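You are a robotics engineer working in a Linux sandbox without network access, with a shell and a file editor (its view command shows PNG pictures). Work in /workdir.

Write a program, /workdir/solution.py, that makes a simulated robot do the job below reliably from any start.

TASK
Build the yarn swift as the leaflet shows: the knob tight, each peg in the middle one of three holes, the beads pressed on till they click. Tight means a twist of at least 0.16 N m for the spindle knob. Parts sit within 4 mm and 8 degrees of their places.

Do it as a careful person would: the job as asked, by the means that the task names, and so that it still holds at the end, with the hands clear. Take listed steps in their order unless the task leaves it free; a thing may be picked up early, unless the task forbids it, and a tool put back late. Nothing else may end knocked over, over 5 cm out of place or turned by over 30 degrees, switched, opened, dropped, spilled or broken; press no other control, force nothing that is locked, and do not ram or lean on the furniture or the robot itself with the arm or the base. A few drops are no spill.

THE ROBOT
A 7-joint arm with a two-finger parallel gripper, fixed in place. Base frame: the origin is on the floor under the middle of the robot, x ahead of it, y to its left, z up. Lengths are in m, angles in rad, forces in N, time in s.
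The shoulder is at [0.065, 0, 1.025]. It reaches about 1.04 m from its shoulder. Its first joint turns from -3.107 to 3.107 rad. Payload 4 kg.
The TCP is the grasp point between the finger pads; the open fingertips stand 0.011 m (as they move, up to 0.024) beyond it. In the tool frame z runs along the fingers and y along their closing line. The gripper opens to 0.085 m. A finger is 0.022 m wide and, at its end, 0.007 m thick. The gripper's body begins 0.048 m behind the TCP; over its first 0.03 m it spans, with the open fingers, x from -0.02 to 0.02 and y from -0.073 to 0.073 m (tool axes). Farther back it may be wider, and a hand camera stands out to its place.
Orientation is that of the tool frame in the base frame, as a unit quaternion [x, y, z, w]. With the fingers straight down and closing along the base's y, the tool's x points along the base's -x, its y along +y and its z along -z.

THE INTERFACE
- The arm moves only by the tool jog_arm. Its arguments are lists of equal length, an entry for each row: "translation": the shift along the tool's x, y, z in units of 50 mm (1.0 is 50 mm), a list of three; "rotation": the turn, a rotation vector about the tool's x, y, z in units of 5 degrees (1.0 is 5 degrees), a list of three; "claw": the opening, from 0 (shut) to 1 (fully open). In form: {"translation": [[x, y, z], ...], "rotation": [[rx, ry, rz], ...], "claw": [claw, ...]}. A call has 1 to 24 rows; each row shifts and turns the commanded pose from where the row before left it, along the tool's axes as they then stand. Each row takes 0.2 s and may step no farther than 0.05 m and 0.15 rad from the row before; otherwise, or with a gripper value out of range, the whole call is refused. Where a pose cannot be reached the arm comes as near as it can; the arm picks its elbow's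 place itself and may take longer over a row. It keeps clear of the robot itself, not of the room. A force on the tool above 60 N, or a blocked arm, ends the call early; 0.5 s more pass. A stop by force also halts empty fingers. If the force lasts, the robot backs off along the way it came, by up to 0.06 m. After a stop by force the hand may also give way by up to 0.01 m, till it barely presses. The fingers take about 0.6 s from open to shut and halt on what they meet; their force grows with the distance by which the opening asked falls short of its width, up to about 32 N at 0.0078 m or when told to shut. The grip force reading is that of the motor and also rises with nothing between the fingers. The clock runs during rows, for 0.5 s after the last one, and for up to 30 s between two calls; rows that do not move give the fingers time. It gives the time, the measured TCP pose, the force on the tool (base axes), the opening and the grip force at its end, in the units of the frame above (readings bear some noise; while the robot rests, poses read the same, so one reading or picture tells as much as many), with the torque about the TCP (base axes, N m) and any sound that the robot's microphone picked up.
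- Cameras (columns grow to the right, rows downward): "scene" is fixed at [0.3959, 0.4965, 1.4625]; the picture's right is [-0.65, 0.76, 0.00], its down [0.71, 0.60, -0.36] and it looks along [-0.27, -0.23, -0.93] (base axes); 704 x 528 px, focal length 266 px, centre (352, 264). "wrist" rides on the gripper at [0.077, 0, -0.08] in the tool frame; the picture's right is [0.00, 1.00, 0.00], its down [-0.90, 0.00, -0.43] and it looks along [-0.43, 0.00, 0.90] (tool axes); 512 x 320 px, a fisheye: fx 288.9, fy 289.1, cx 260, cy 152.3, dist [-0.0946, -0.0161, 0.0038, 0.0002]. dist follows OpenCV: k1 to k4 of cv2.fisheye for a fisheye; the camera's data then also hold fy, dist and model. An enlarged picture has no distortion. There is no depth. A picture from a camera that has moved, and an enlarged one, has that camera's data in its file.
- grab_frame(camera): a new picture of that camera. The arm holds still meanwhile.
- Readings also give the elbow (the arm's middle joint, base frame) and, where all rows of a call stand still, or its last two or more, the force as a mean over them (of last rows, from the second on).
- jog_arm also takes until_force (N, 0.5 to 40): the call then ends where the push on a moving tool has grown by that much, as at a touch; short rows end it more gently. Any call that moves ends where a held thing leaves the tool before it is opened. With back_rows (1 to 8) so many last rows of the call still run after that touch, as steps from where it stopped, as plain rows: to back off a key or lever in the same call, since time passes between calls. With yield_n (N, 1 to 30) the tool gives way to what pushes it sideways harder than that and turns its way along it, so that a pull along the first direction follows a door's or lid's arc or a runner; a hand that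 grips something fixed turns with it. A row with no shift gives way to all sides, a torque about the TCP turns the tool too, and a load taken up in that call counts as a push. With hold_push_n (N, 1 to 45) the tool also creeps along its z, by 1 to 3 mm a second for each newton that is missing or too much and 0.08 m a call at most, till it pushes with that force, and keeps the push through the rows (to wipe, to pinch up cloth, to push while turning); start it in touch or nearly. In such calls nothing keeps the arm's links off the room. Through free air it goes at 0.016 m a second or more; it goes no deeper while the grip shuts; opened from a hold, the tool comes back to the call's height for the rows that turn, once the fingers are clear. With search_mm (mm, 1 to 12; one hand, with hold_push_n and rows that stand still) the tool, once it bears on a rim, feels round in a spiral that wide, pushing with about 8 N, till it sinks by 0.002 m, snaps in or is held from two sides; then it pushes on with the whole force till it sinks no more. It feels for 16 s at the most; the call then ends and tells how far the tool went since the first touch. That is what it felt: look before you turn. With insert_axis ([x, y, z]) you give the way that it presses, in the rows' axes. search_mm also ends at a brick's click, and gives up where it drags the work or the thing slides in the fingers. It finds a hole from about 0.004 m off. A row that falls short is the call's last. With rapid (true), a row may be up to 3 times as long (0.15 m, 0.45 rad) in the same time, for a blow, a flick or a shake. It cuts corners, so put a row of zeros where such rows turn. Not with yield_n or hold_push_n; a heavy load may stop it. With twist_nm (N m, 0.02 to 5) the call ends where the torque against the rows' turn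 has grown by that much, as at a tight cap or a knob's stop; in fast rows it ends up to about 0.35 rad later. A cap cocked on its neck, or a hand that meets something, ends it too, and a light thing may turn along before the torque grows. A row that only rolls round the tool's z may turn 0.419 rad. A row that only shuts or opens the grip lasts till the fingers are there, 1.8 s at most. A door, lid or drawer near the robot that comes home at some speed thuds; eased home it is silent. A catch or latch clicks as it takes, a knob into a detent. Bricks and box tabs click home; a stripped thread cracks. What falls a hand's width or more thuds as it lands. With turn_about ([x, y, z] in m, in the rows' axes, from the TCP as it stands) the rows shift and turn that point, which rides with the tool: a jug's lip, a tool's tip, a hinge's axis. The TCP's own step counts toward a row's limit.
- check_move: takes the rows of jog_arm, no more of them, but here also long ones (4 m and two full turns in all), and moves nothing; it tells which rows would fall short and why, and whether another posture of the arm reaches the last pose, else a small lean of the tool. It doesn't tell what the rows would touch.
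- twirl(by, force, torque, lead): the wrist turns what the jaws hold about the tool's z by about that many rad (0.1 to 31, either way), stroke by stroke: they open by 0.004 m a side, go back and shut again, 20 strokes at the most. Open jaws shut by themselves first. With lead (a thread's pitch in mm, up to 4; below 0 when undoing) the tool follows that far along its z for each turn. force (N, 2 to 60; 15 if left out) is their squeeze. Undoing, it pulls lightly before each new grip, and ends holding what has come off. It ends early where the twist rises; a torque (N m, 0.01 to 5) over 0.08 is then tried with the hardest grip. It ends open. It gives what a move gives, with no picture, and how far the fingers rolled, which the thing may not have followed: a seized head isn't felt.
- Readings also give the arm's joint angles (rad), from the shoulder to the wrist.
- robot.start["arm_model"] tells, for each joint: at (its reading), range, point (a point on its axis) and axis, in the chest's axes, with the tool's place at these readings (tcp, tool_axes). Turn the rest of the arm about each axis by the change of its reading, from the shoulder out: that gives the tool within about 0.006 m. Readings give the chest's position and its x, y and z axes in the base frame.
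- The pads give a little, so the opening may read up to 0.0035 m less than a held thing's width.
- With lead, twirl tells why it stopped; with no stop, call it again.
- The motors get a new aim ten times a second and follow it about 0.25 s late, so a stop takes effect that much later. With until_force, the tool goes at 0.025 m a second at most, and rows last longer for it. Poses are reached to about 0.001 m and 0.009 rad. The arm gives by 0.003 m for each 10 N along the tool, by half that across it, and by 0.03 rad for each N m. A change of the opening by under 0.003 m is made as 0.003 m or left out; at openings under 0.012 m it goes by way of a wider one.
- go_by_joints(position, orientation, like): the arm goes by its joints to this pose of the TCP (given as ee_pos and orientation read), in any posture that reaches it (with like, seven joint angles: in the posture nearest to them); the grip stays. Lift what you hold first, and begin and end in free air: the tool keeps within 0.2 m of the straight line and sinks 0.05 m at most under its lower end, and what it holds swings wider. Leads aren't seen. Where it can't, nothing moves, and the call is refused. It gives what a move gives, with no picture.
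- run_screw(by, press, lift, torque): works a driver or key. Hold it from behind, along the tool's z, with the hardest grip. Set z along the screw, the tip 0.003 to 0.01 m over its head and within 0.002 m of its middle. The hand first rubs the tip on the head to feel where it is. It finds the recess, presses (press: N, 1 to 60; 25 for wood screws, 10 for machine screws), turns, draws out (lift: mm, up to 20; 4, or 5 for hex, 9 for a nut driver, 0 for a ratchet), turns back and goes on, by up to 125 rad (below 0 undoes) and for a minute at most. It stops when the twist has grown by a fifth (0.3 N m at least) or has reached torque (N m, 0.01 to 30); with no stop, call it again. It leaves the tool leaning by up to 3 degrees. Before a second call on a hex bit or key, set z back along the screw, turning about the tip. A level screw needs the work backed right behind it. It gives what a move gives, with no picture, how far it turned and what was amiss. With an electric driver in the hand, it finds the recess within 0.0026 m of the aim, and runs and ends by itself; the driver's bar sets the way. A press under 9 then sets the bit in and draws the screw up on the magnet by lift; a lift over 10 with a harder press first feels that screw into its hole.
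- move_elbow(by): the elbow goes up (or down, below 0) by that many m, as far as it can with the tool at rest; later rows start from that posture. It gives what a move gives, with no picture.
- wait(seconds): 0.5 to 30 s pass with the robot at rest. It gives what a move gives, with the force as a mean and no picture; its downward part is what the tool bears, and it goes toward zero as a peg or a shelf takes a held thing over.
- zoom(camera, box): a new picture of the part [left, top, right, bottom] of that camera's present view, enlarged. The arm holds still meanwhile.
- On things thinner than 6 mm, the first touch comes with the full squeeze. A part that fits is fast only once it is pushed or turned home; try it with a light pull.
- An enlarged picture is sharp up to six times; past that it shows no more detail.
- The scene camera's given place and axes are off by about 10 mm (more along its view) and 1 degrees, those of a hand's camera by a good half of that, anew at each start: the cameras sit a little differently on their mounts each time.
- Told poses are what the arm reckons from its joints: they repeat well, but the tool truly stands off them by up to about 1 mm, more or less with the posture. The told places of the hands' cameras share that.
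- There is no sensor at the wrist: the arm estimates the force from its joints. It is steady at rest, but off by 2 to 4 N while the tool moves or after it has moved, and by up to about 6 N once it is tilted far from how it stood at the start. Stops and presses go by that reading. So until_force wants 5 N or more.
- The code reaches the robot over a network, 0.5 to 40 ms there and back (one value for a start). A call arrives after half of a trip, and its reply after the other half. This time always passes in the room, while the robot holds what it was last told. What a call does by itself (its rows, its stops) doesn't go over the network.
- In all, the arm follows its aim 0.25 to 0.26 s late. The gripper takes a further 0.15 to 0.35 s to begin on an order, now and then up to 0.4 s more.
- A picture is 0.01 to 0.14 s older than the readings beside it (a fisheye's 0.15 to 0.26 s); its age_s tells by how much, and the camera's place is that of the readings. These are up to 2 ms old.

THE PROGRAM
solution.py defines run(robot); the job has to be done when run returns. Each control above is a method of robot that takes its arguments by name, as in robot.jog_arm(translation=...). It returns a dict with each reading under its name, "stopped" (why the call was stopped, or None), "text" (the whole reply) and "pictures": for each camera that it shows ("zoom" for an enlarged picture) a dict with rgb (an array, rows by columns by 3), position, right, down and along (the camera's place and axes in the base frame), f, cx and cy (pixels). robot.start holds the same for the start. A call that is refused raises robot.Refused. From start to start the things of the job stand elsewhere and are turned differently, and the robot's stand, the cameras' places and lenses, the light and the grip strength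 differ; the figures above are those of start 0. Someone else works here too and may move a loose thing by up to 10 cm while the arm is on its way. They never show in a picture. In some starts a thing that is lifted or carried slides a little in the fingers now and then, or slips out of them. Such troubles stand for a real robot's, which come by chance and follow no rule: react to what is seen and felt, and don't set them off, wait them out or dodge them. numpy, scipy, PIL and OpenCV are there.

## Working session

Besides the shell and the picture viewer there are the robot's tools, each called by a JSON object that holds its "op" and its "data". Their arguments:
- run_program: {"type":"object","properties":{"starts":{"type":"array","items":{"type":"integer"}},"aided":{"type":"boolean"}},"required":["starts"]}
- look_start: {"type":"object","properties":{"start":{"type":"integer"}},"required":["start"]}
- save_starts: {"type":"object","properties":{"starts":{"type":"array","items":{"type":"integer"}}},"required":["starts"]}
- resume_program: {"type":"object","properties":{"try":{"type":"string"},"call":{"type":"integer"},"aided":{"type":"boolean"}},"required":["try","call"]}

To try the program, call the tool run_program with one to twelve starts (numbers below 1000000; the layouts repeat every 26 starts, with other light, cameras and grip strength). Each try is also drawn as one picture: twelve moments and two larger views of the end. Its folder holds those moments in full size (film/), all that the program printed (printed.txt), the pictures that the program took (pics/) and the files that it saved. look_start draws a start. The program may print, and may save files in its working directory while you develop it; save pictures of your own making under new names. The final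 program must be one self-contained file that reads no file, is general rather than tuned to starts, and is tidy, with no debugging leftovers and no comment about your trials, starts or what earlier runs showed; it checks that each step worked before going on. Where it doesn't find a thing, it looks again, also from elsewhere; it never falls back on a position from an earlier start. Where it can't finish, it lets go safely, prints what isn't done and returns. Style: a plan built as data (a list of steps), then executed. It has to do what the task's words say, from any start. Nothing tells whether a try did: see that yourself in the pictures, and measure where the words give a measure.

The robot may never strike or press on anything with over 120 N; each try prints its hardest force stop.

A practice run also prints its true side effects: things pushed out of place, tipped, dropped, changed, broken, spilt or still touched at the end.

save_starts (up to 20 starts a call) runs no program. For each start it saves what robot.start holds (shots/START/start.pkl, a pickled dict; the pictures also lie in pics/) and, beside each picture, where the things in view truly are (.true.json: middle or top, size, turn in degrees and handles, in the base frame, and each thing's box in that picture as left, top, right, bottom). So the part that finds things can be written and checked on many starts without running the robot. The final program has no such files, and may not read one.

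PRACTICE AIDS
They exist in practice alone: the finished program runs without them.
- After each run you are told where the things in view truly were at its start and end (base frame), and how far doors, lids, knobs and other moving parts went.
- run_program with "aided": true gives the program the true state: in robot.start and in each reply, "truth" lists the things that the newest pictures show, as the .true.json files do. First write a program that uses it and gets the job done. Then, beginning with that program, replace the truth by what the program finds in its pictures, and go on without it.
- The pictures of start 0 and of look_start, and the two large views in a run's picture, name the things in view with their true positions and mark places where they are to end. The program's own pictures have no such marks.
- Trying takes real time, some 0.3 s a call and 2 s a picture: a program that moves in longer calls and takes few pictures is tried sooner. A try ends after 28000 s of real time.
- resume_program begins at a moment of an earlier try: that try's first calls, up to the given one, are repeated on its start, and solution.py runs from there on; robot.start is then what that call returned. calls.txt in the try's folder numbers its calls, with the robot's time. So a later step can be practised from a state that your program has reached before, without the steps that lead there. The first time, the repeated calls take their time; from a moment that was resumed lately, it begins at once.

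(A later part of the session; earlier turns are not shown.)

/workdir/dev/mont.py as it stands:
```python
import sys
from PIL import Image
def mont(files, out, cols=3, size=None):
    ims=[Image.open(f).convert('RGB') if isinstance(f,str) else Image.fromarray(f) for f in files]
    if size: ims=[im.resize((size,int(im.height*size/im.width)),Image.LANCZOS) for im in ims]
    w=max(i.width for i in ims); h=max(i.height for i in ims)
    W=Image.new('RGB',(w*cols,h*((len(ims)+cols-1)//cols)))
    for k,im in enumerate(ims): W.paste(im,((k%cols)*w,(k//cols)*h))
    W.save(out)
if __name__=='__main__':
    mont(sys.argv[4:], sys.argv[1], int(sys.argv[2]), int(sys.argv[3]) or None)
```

```bash
cd /workdir && f(){ sed 's/ el \[.*q \[[^]]*\]//' | cut -c1-150; }; for s in 0 1 3 6; do echo start $s; grep -B3 "snap" runs/031_start$s/log.txt | f | awk '{printf "%s ", $0; if (/snap/) print ""}' | sed 's/ *t[0-9.]* \[[^]]* \([0-9.]*\) *\] F/ z\1 F/g; s/--//; s/  */ /g'; done; awk '/^== bead 1/{p=1} p' runs/031_start5/log.txt | f | sed -n '113,128p'
```

```text
start 0
 z183.8 F [-0.3 -2. 4.8] w21.6 z183.4 F [ 0.3 -2.4 5.9] w21.6 z183.1 F [-0.3 -1.2 6.2] w21.6 z181.9 F [ 0.4 -1.7 7.7] w21.6 {'heard': 'snap'} 
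 z184.2 F [0.2 0. 5.9] w21.9 z183.6 F [0.2 0. 6.7] w21.9 z183.3 F [0. 1.1 7.4] w21.9 z182.3 F [0.3 0.8 7.7] w21.9 {'heard': 'snap'} 
 z183.1 F [-1.1 -0.7 10.3] w21.6 z182.8 F [-1.3 -0.9 12.2] w21.6 z182.4 F [-0.5 0. 14.3] w21.6 z181.1 F [-0.6 -0.3 14.8] w21.6 {'heard': 'snap'} 
 z180.4 F [ 1.1 -1.3 17.1] w21.6 z179.2 F [ 0.8 -1.2 17.8] w21.6 z177.9 F [ 0.4 -1.3 18.4] w21.6 z176.2 F [ 1.1 -1.3 19.6] w21.6 {'heard': 'snap'} 
start 1
 z183.9 F [-1.5 -1.4 5.1] w21.8 z183.6 F [-1.9 -0.7 6.8] w21.8 z183.2 F [-1.9 -1.1 8.6] w21.8 z182.1 F [-1.8 -1.1 8.2] w21.8 {'heard': 'snap'} 
 z F [-2.6 0.5 5.9] w21.8 z183.7 F [-2.8 0.7 6.6] w21.8 z183.4 F [-2.9 0.6 7.8] w21.8 z182.4 F [-3.1 0.1 9.6] w21.8 {'heard': 'snap'} 
 z183.6 F [-3.9 -1.4 3.9] w21.8 z182.9 F [-4. -1.3 5.5] w21.8 z182.6 F [-3.2 -1.4 8.3] w21.8 z181.3 F [-3.6 -1.3 9. ] w21.8 {'heard': 'snap'} 
 z F [-2.7 -1.1 17.9] w21.8 z F [-1.8 -1.3 19.4] w21.8 z173.1 F [-1.4 -2. 20.4] w21.8 z171.8 F [-0.9 -3. 21. ] w21.1 {'heard': 'snap'} 
start 3
 z176.3 F [ 0.2 -1.2 17.9] w21.6 z F [ 0.5 -1.2 19.2] w21.6 z175.8 F [ 0.4 -1.2 20. ] w21.6 z173.3 F [ 0.5 -1.5 21.1] w21.2 {'heard': 'snap'} 
start 6
 z178.1 F [ 1.7 -0.6 17.5] w21.6 z177.8 F [ 1.8 -0.5 18.6] w21.6 z177.5 F [ 1.8 0.1 19.4] w21.2 z175.2 F [ 0.8 0.2 19.1] w21.2 {'heard': 'snap'} 
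 z181.1 F [ 1.5 -1. 12. ] w21.6 z180.6 F [ 1.6 -0.9 13. ] w21.2 z180.3 F [ 1.7 -0.8 14.2] w21.2 z179.3 F [ 1.8 -0.5 14.4] w21.2 {'heard': 'snap'} 
 z F [ 0.1 -0.4 7.2] w21.6 z182.7 F [-0.2 -0.6 8.3] w21.6 z182.6 F [ 0.5 -0.4 9. ] w21.6 z F [ 0.5 -1. 10.9] w21.6 {'heard': 'snap'} 
 z182.9 F [ 2.3 -2.1 9.4] w22.0 z182.6 F [ 1.8 -2.3 11.2] w22.0 z182.1 F [ 2. -2.4 12.7] w22.0 z180.8 F [ 1.9 -2. 13.9] w22.0 {'heard': 'snap'} 
   v152 cross q0.77 n189 at [483.52 520.44  62.  ] d [ 1.6  -0.56  0.  ] rot [0.   0.   0.65]
   t1450.6 [479.  617.4 216.1] F [ 1.1 -1.5  1.7] w22.1  
   v153 cross q0.77 n192 at [483.62 520.45  62.  ] d [0.1  0.01 0.  ] rot [0.   0.   0.04]
   t1451.7 [479.  617.4 216.1] F [ 1.1 -1.5  1.7] w22.1  
   v154 peg bead q0.82 n45 at [479.51 619.42 199.52] d [-0.54 -1.48 11.73] rot [-13.95   5.11  -0.15]
   v154 yarn peg q0.75 n48 at [493.57 660.72  66.79] d [0.45 0.63 0.01] rot [-0.01 -0.44 -0.  ]
   t1453.2 [491.9 653.7 195.5] F [-2.1 -2.5  2. ] w22.1  
   t1454.5 [490.9 654.9 186.9] F [-1.3 -2.   3.4] w22.1  
   t1455.7 [491.  654.9 187.2] F [-1.3 -2.1  3.3] w22.1  
   t1456.8 [492.  653.9 187.5] F [-1.5 -1.6  3.2] w22.1  
   t1458.0 [491.2 654.9 187.3] F [-0.5 -2.4  2.7] w22.1  
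   t1459.7 [492.2 656.2 180.7] F [-0.6 -1.5 11.3] w22.1  
   t1461.8 [491.  655.3 186.4] F [ 0.  -2.1  1.3] w22.1  
bead 2, clicked on: the peg bead doesn't go on
== bead 2, clicked on  t=1462
   t1463.0 [490.5 613.3 203.8] F [ 0.7 -2.2  2.6] w22.1  
```

```bash
cd /workdir && f(){ sed 's/ el \[.*q \[[^]]*\]//' | cut -c1-150; }; awk '/^== bead 1/{p=1} p' runs/031_start3/log.txt | f | sed -n '17,130p' | grep -v "w8[45]" | awk 'NR<48 || /v1|==|heard/' | head -75
```

```text
   t1166.8 [434.1 548.5 231.3] F [ 1.5 -1.   4.8] w22.0  
   t1168.4 [497.1 490.7 245.5] F [ 1.9 -1.2  3.4] w22.0  
   t1169.9 [585.6 383.9 245.5] F [ 1.9 -1.5  2.2] w22.0  
   t1171.5 [647.2 262.1 245.7] F [ 1.6 -0.3  1.1] w22.0  
   t1173.0 [656.6 236.3 215.6] F [0.1 1.3 1.7] w22.0  
   t1174.0 [656.5 236.4 215.8] F [0.2 1.4 1.9] w22.0  
   v145 cross q0.45 n163 at [565.88 261.35  62.  ] d [-0.65 -0.19  0.  ] rot [0.   0.   1.64]
   v145 cross q0.45 n165 at [565.88 261.31  62.  ] d [-0.65 -0.23  0.  ] rot [0.   0.   1.65]
   t1175.4 [656.5 236.4 215.8] F [0.2 1.4 1.9] w22.0  
   v146 cross q0.45 n165 at [565.93 261.35  62.  ] d [0.05 0.04 0.  ] rot [ 0.    0.   -0.02]
   v146 cross q0.45 n165 at [565.93 261.35  62.  ] d [0.05 0.04 0.  ] rot [ 0.    0.   -0.02]
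   t1176.8 [656.5 236.4 215.8] F [0.1 1.3 1.8] w22.0  
   v147 peg bead q0.90 n49 at [661.06 235.46 187.07] d [ 0.13  0.05 -0.64] rot [-1.37 -2.23 -0.01]
   v147 yarn peg q0.81 n100 at [702.2  230.29  66.79] d [ 0.02  0.47 -0.  ] rot [0.33 0.35 0.  ]
   t1178.3 [698.6 229.1 208.8] F [3.  0.4 2.2] w22.0  
   t1179.6 [698.  230.1 200.9] F [3.8 0.8 1.7] w22.0  
   t1181.4 [698.2 230.5 186.3] F [ 2.  -0.8  3.8] w22.0  
   t1182.5 [698.2 230.5 184.7] F [ 1.7 -1.5  4.8] w22.0  
   t1183.6 [698.4 230.5 184.2] F [ 1.9 -1.7  5.8] w22.0  
   t1184.8 [698.9 230.7 183.7] F [ 2.  -2.   6.9] w22.0  
   t1185.9 [698.8 230.4 183.3] F [ 2.  -1.9  8.2] w22.0  
   t1187.0 [699.1 230.5 182.9] F [ 2.1 -2.   9.6] w22.0  
   t1188.1 [699.4 230.4 182.6] F [ 2.  -2.1 10.5] w22.0  
   t1189.3 [699.3 231.3 182. ] F [ 2.2 -2.  11.7] w22.0  
   t1190.4 [699.9 231.3 182. ] F [ 1.4 -1.6 12.5] w22.0  
   t1191.5 [700.  231.1 181.5] F [ 1.5 -1.  14.4] w22.0  
   t1192.7 [700.1 231.8 181. ] F [ 1.1 -1.2 15.3] w22.0  
   t1193.8 [700.8 231.7 180.7] F [ 1.3 -1.3 16.2] w22.0  
   t1194.9 [701.  231.3 179.8] F [ 1.1 -1.3 16.3] w21.6  
   t1196.1 [700.6 231.8 178.3] F [ 1.  -1.5 16.4] w21.6  
   t1197.2 [700.8 231.9 177.3] F [ 0.8 -1.7 16.6] w21.6  
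   t1198.3 [701.2 232.2 176.8] F [ 0.9 -1.8 17.4] w21.6  
   t1199.5 [701.3 232.5 176.3] F [ 0.2 -1.2 17.9] w21.6  
   t1200.6 [701.2 232.4 176. ] F [ 0.5 -1.2 19.2] w21.6  
   t1201.7 [701.6 232.7 175.8] F [ 0.4 -1.2 20. ] w21.6  
   t1202.8 [702.2 231.6 173.3] F [ 0.5 -1.5 21.1] w21.2  {'heard': 'snap'}
   t1207.0 [699.6 230.7 176.5] F [ 1.1 -0.9  7.5] w21.2  
   t1210.5 [698.9 230.4 185.3] F [0.7 0.5 1.4] w21.2  
   t1212.2 [698.8 230.1 189.1] F [0.1 0.7 1.4] w21.2  
   t1213.4 [698.8 230.1 189.2] F [-0.2  0.7  1.5] w32.8  
   t1215.3 [698.6 229.3 239.1] F [-0.1  0.1  0.4] w32.8  
   t1216.3 [698.4 229.7 238.4] F [-0.2  0.   0.5] w32.8  
   v148 cross q0.68 n125 at [565.08 262.23  62.  ] d [-0.85  0.88  0.  ] rot [0.   0.   0.85]
   t1217.4 [698.4 229.7 238.6] F [-0.1  0.1  0.5] w32.8  
   v149 cross q0.63 n134 at [565.1  262.27  62.  ] d [0.02 0.04 0.  ] rot [ 0.    0.   -0.02]
   t1218.5 [698.4 229.7 238.6] F [-0.2  0.1  0.3] w32.8  
   v150 peg bead q0.98 n56 at [701.38 232.35 159.76] d [-0.18 -0.34  0.97] rot [-0.44 -1.36  0.  ]
== bead 2, clicked on  t=1218
   v151 peg bead q0.53 n59 at [306.   568.83  -7.88] d [-1.57 -2.14 -7.88] rot [0. 0. 0.]
   v152 cross q0.73 n182 at [564.34 262.05  62.  ] d [-0.76 -0.22  0.  ] rot [ 0.    0.   -0.05]
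   v153 peg bead q0.83 n48 at [582.48 348.28 186.93] d [ 0.03  0.78 -0.45] rot [ 1.35 -0.44 -0.  ]
   v153 yarn peg q0.36 n100 at [569.25 366.71  70.83] d [ -7.87 -14.92   3.07] rot [-7.32  5.79  0.  ]
   v154 cross q0.69 n290 at [564.73 262.18  62.  ] d [0.39 0.12 0.  ] rot [ 0.    0.   -0.11]
   v155 yarn peg q0.16 n100 at [576.43 379.71  66.11] d [-1.31 -2.02 -1.65] rot [-0.92  0.52 -0.  ]
   v156 cross q0.68 n185 at [563.8  262.33  62.  ] d [-0.93  0.16  0.  ] rot [0.   0.   0.04]
   v157 yarn peg q0.23 n100 at [578.79 375.18  90.21] d [ 2.06 -6.72 22.45] rot [-3.32 -0.04 -0.  ]
   v158 cross q0.72 n340 at [565.41 262.24  62.  ] d [ 1.6 -0.1  0. ] rot [ 0.    0.   -0.02]
   v159 yarn peg q0.18 n100 at [578.13 378.84  84.99] d [-0.24 -2.96 17.23] rot [-1.04  0.71  0.  ]
   v160 yarn peg q0.13 n70 at [427.81 286.15  72.38] d [-0.89 -2.95  5.59] rot [ 0.95  0.57 -0.  ]
   v161 cross q0.72 n321 at [563.34 262.19  62.  ] d [-2.07 -0.05  0.  ] rot [0.   0.   0.11]
   v162 yarn peg q0.67 n24 at [428.16 289.48  65.87] d [ 1.58  0.68 -0.93] rot [-0. -0. -0.]
   v163 yarn peg q0.00 n0 at [533.65 124.9   66.8 ] d [0. 0. 0.] rot [0. 0. 0.]
   v164 cross q0.77 n300 at [563.71 262.38  62.  ] d [0.38 0.19 0.  ] rot [0.   0.   0.06]
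   v165 yarn peg q0.88 n24 at [534.64 124.54  63.14] d [ 0.47 -0.52 -3.67] rot [ 0.01  0.   -0.  ]
   v166 yarn rest disc q0.98 n47 at [700.67 232.1   84.63] d [ 1.12 -0.85  0.64] rot [ 0.15 -0.06  0.  ]
```

```bash
cd /workdir/runs/031_start3 && grep -n "thud" log.txt | cut -c1-80; grep -n "^== disc\|^== bead" log.txt; ls film; python3 ../../dev/mont.py /tmp/m.png 3 512 v140.jpg v142.jpg v145.jpg v148.jpg v152.jpg v154.jpg; grep -n "v13[5-9]\|v14[0-4]" log.txt | cut -c1-130
```

```text
718:== disc 1 over its peg  t=889
779:== disc 2 over its peg  t=977
816:== disc 3 over its peg  t=1029
854:== disc 4 over its peg  t=1083
897:== bead 1, clicked on  t=1140
960:== bead 2, clicked on  t=1218
00_0s.png
01_45s.png
02_80s.png
03_133s.png
04_186s.png
05_289s.png
06_399s.png
07_695s.png
08_813s.png
09_1004s.png
10_1173s.png
11_1382s.png
851:   v135 cross q0.59 n300 at [565.51 259.92  62.  ] d [0.6  1.65 0.  ] rot [0.   0.   0.02]
853:   v136 yarn rest disc q1.00 n56 at [429.7  290.35  84.73] d [ 0.35 -1.82  0.74] rot [ 0.18 -0.34 -0.  ]
865:   v137 yarn rest disc q1.00 n80 at [177.91 400.2    0.18] d [-0.22  0.05  0.18] rot [0. 0. 0.]
878:   v138 cross q0.64 n298 at [565.75 261.27  62.  ] d [0.24 1.35 0.  ] rot [0.   0.   0.14]
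880:   v139 yarn rest disc q0.94 n78 at [478.04 137.14 187.58] d [0.1  0.17 0.17] rot [ 0.07 -0.43  0.  ]
881:   v139 yarn peg q0.76 n104 at [530.73 125.25  66.8 ] d [-0.76 -0.28  0.  ] rot [ 0.05  0.09 -0.  ]
888:   v140 cross q0.73 n131 at [565.66 261.28  62.  ] d [-0.09  0.    0.  ] rot [0.   0.   0.29]
892:   v141 cross q0.57 n293 at [566.52 261.55  62.  ] d [0.86 0.27 0.  ] rot [ 0.    0.   -0.47]
894:   v142 cross q0.57 n292 at [566.53 261.55  62.  ] d [ 0.01 -0.    0.  ] rot [ 0.  0. -0.]
896:   v143 yarn rest disc q1.00 n48 at [530.56 124.68  84.73] d [-0.67 -0.86  0.73] rot [-0.01 -0.75 -0.  ]
905:   v144 peg bead q0.90 n60 at [437.94 549.38   0.76] d [-0.61 -0.31  0.76] rot [0. 0. 0.]
```

View /tmp/m.png

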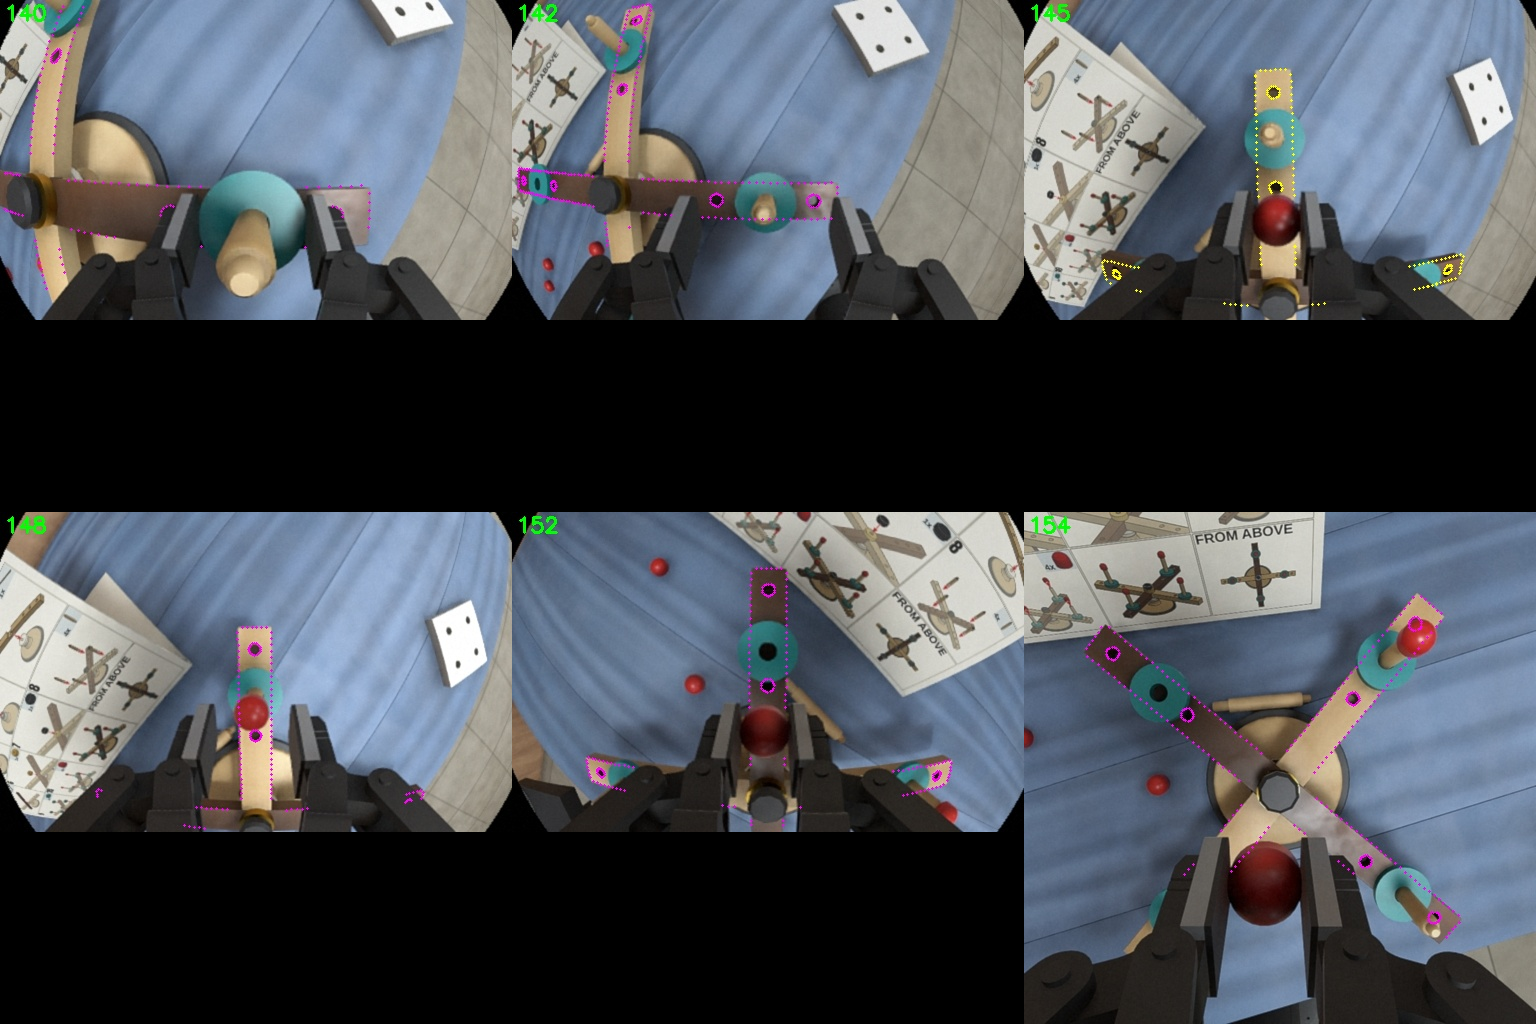

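```bash
cd /workdir/runs/031_start3 && f(){ sed 's/ el \[.*q \[[^]]*\]//' | cut -c1-150; }; sed -n '798,853p' log.txt | f | grep -v "w8[45]" | cut -c1-120;  python3 ../../dev/mont.py /tmp/m.png 3 420 v12[6-9].jpg v13[0-5].jpg v138.jpg v139.jpg
```

```text
   t1008.5 [584.3 340.9 212.5] F [0.2 0.9 3.5] w48.1  
   v126 cross q0.63 n119 at [568.49 260.68  62.  ] d [ 2.32 -0.67  0.  ] rot [ 0.    0.   -0.12]
   t1009.6 [584.3 341.  212.5] F [0.3 1.  3.3] w48.1  
   v127 yarn rest disc q0.94 n78 at [585.21 345.48 187.14] d [-0.21 -0.13 -0.37] rot [-0.93  0.45  0.  ]
   v127 yarn peg q0.40 n104 at [583.53 380.    67.76] d [-16.53 -17.07   0.96] rot [-3.14  7.73  0.  ]
   t1011.1 [596.8 380.2 204.4] F [ 1.4 -0.8  2.4] w48.1  
   t1012.5 [595.9 380.9 197. ] F [ 0.5 -1.   2.9] w48.1  
   t1017.8 [595.4 380.7 137.7] F [ 1.  -0.8  4.6] w48.1  
   t1020.5 [595.9 379.8 109.8] F [ 0.2 -0.1  4.3] w48.1  
   t1021.7 [595.8 379.7 111.1] F [0.4 0.  4.3] w48.1  
   t1022.7 [595.7 379.7 111. ] F [0.5 0.  4.2] w48.1  
   v128 cross q0.89 n57 at [565.05 260.96  62.  ] d [-3.44  0.28  0.  ] rot [ 0.    0.   -1.32]
   t1023.9 [595.7 379.7 111. ] F [0.6 0.  4.3] w58.9  
   t1027.0 [596.2 378.4 207.3] F [ 3.5 -0.7  5.8] w58.9  
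   t1028.1 [596.  378.4 206.7] F [ 3.5 -0.7  5.7] w58.9  
   v129 cross q0.68 n103 at [565.13 261.52  62.  ] d [0.08 0.56 0.  ] rot [0. 0. 0.]
   t1029.2 [596.1 378.4 206.8] F [ 3.4 -0.7  5.8] w58.9  
   v130 yarn rest disc q0.97 n64 at [596.93 384.38  84.15] d [ 0.34 -1.28  0.26] rot [-1.51  0.83  0.  ]
== disc 3 over its peg  t=1029
   t1041.9 [227.8 350.4 210.6] F [2.7 0.4 4.9] w59.2  
   t1043.4 [270.1 369.9  84.2] F [ 1.  -1.   2.9] w59.2  
   t1044.5 [270.  370.   84.8] F [ 1.1 -1.   2.9] w59.2  
   v131 yarn rest disc q1.00 n80 at [274.6  372.76   0.25] d [-0.15  0.35  0.25] rot [0. 0. 0.]
   t1046.3 [270.5 370.3  67.2] F [ 3.  -0.8  2.3] w59.2  
   t1049.0 [269.9 369.5  25. ] F [ 0.3 -0.7  3. ] w59.2  
   t1050.2 [270.7 370.4  26. ] F [ 0.1 -1.1  2.8] w59.2  
   t1051.8 [270.6 370.5  26.1] F [ 0.3 -0.9  5.4] w47.2  
   t1053.5 [271.3 370.6  58.6] F [ 0.6 -1.8  2.1] w47.2  
   t1055.3 [271.1 370.1 143.7] F [ 2.6 -0.3  3.5] w47.2  
   t1057.1 [270.7 370.  213.9] F [ 1.4 -0.4  2.1] w47.2  
   t1058.6 [336.8 335.6 213.5] F [ 1.3 -0.2  1.4] w47.2  
   t1060.1 [372.7 310.2 212.8] F [2.5 1.6 3.1] w47.2  
   t1061.2 [372.7 310.1 212.9] F [2.5 1.6 3.1] w47.2  
   v132 cross q0.67 n212 at [565.36 259.42  62.  ] d [ 0.23 -2.1   0.  ] rot [0.   0.   0.05]
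   t1062.3 [372.7 310.1 212.9] F [2.4 1.6 3.1] w47.2  
   v133 yarn rest disc q0.95 n75 at [377.29 309.21 187.15] d [0.28 0.26 0.37] rot [ 0.36 -0.59 -0.  ]
   v133 yarn peg q0.81 n104 at [429.82 291.65  66.79] d [ 0.12 -2.33 -0.01] rot [ 0.01 -0.36 -0.  ]
   t1064.0 [424.5 292.3 204.9] F [ 0.9  1.4 -0.3] w47.2  
   t1065.3 [425.5 292.5 197.5] F [0.8 0.7 1.4] w47.2  
   t1066.5 [424.9 293.3 197.6] F [0.8 0.8 1.6] w47.2  
   t1071.8 [425.4 291.9 137.5] F [1.6 0.1 1.9] w47.2  
   t1074.5 [425.6 291.7 110.3] F [2.3 0.  2.7] w47.2  
   t1075.7 [425.6 291.4 111.4] F [ 2.2 -0.1  2. ] w47.2  
   t1076.7 [425.5 291.4 111.3] F [ 2.2 -0.3  2. ] w47.2  
   v134 cross q0.58 n178 at [564.91 258.28  62.  ] d [-0.45 -1.15  0.  ] rot [ 0.    0.   -0.04]
   t1077.9 [425.5 291.4 111.3] F [ 2.1 -0.2  2. ] w59.2  
   t1080.9 [426.6 288.9 206.7] F [ 1.2 -0.2  0.1] w59.2  
   t1081.9 [426.7 289.4 206.9] F [1.3 0.1 0.3] w59.2  
   v135 cross q0.59 n300 at [565.51 259.92  62.  ] d [0.6  1.65 0.  ] rot [0.   0.   0.02]
   t1083.0 [426.7 289.4 207. ] F [1.3 0.  0.3] w59.2  
   v136 yarn rest disc q1.00 n56 at [429.7  290.35  84.73] d [ 0.35 -1.82  0.74] rot [ 0.18 -0.34 -0.  ]
```

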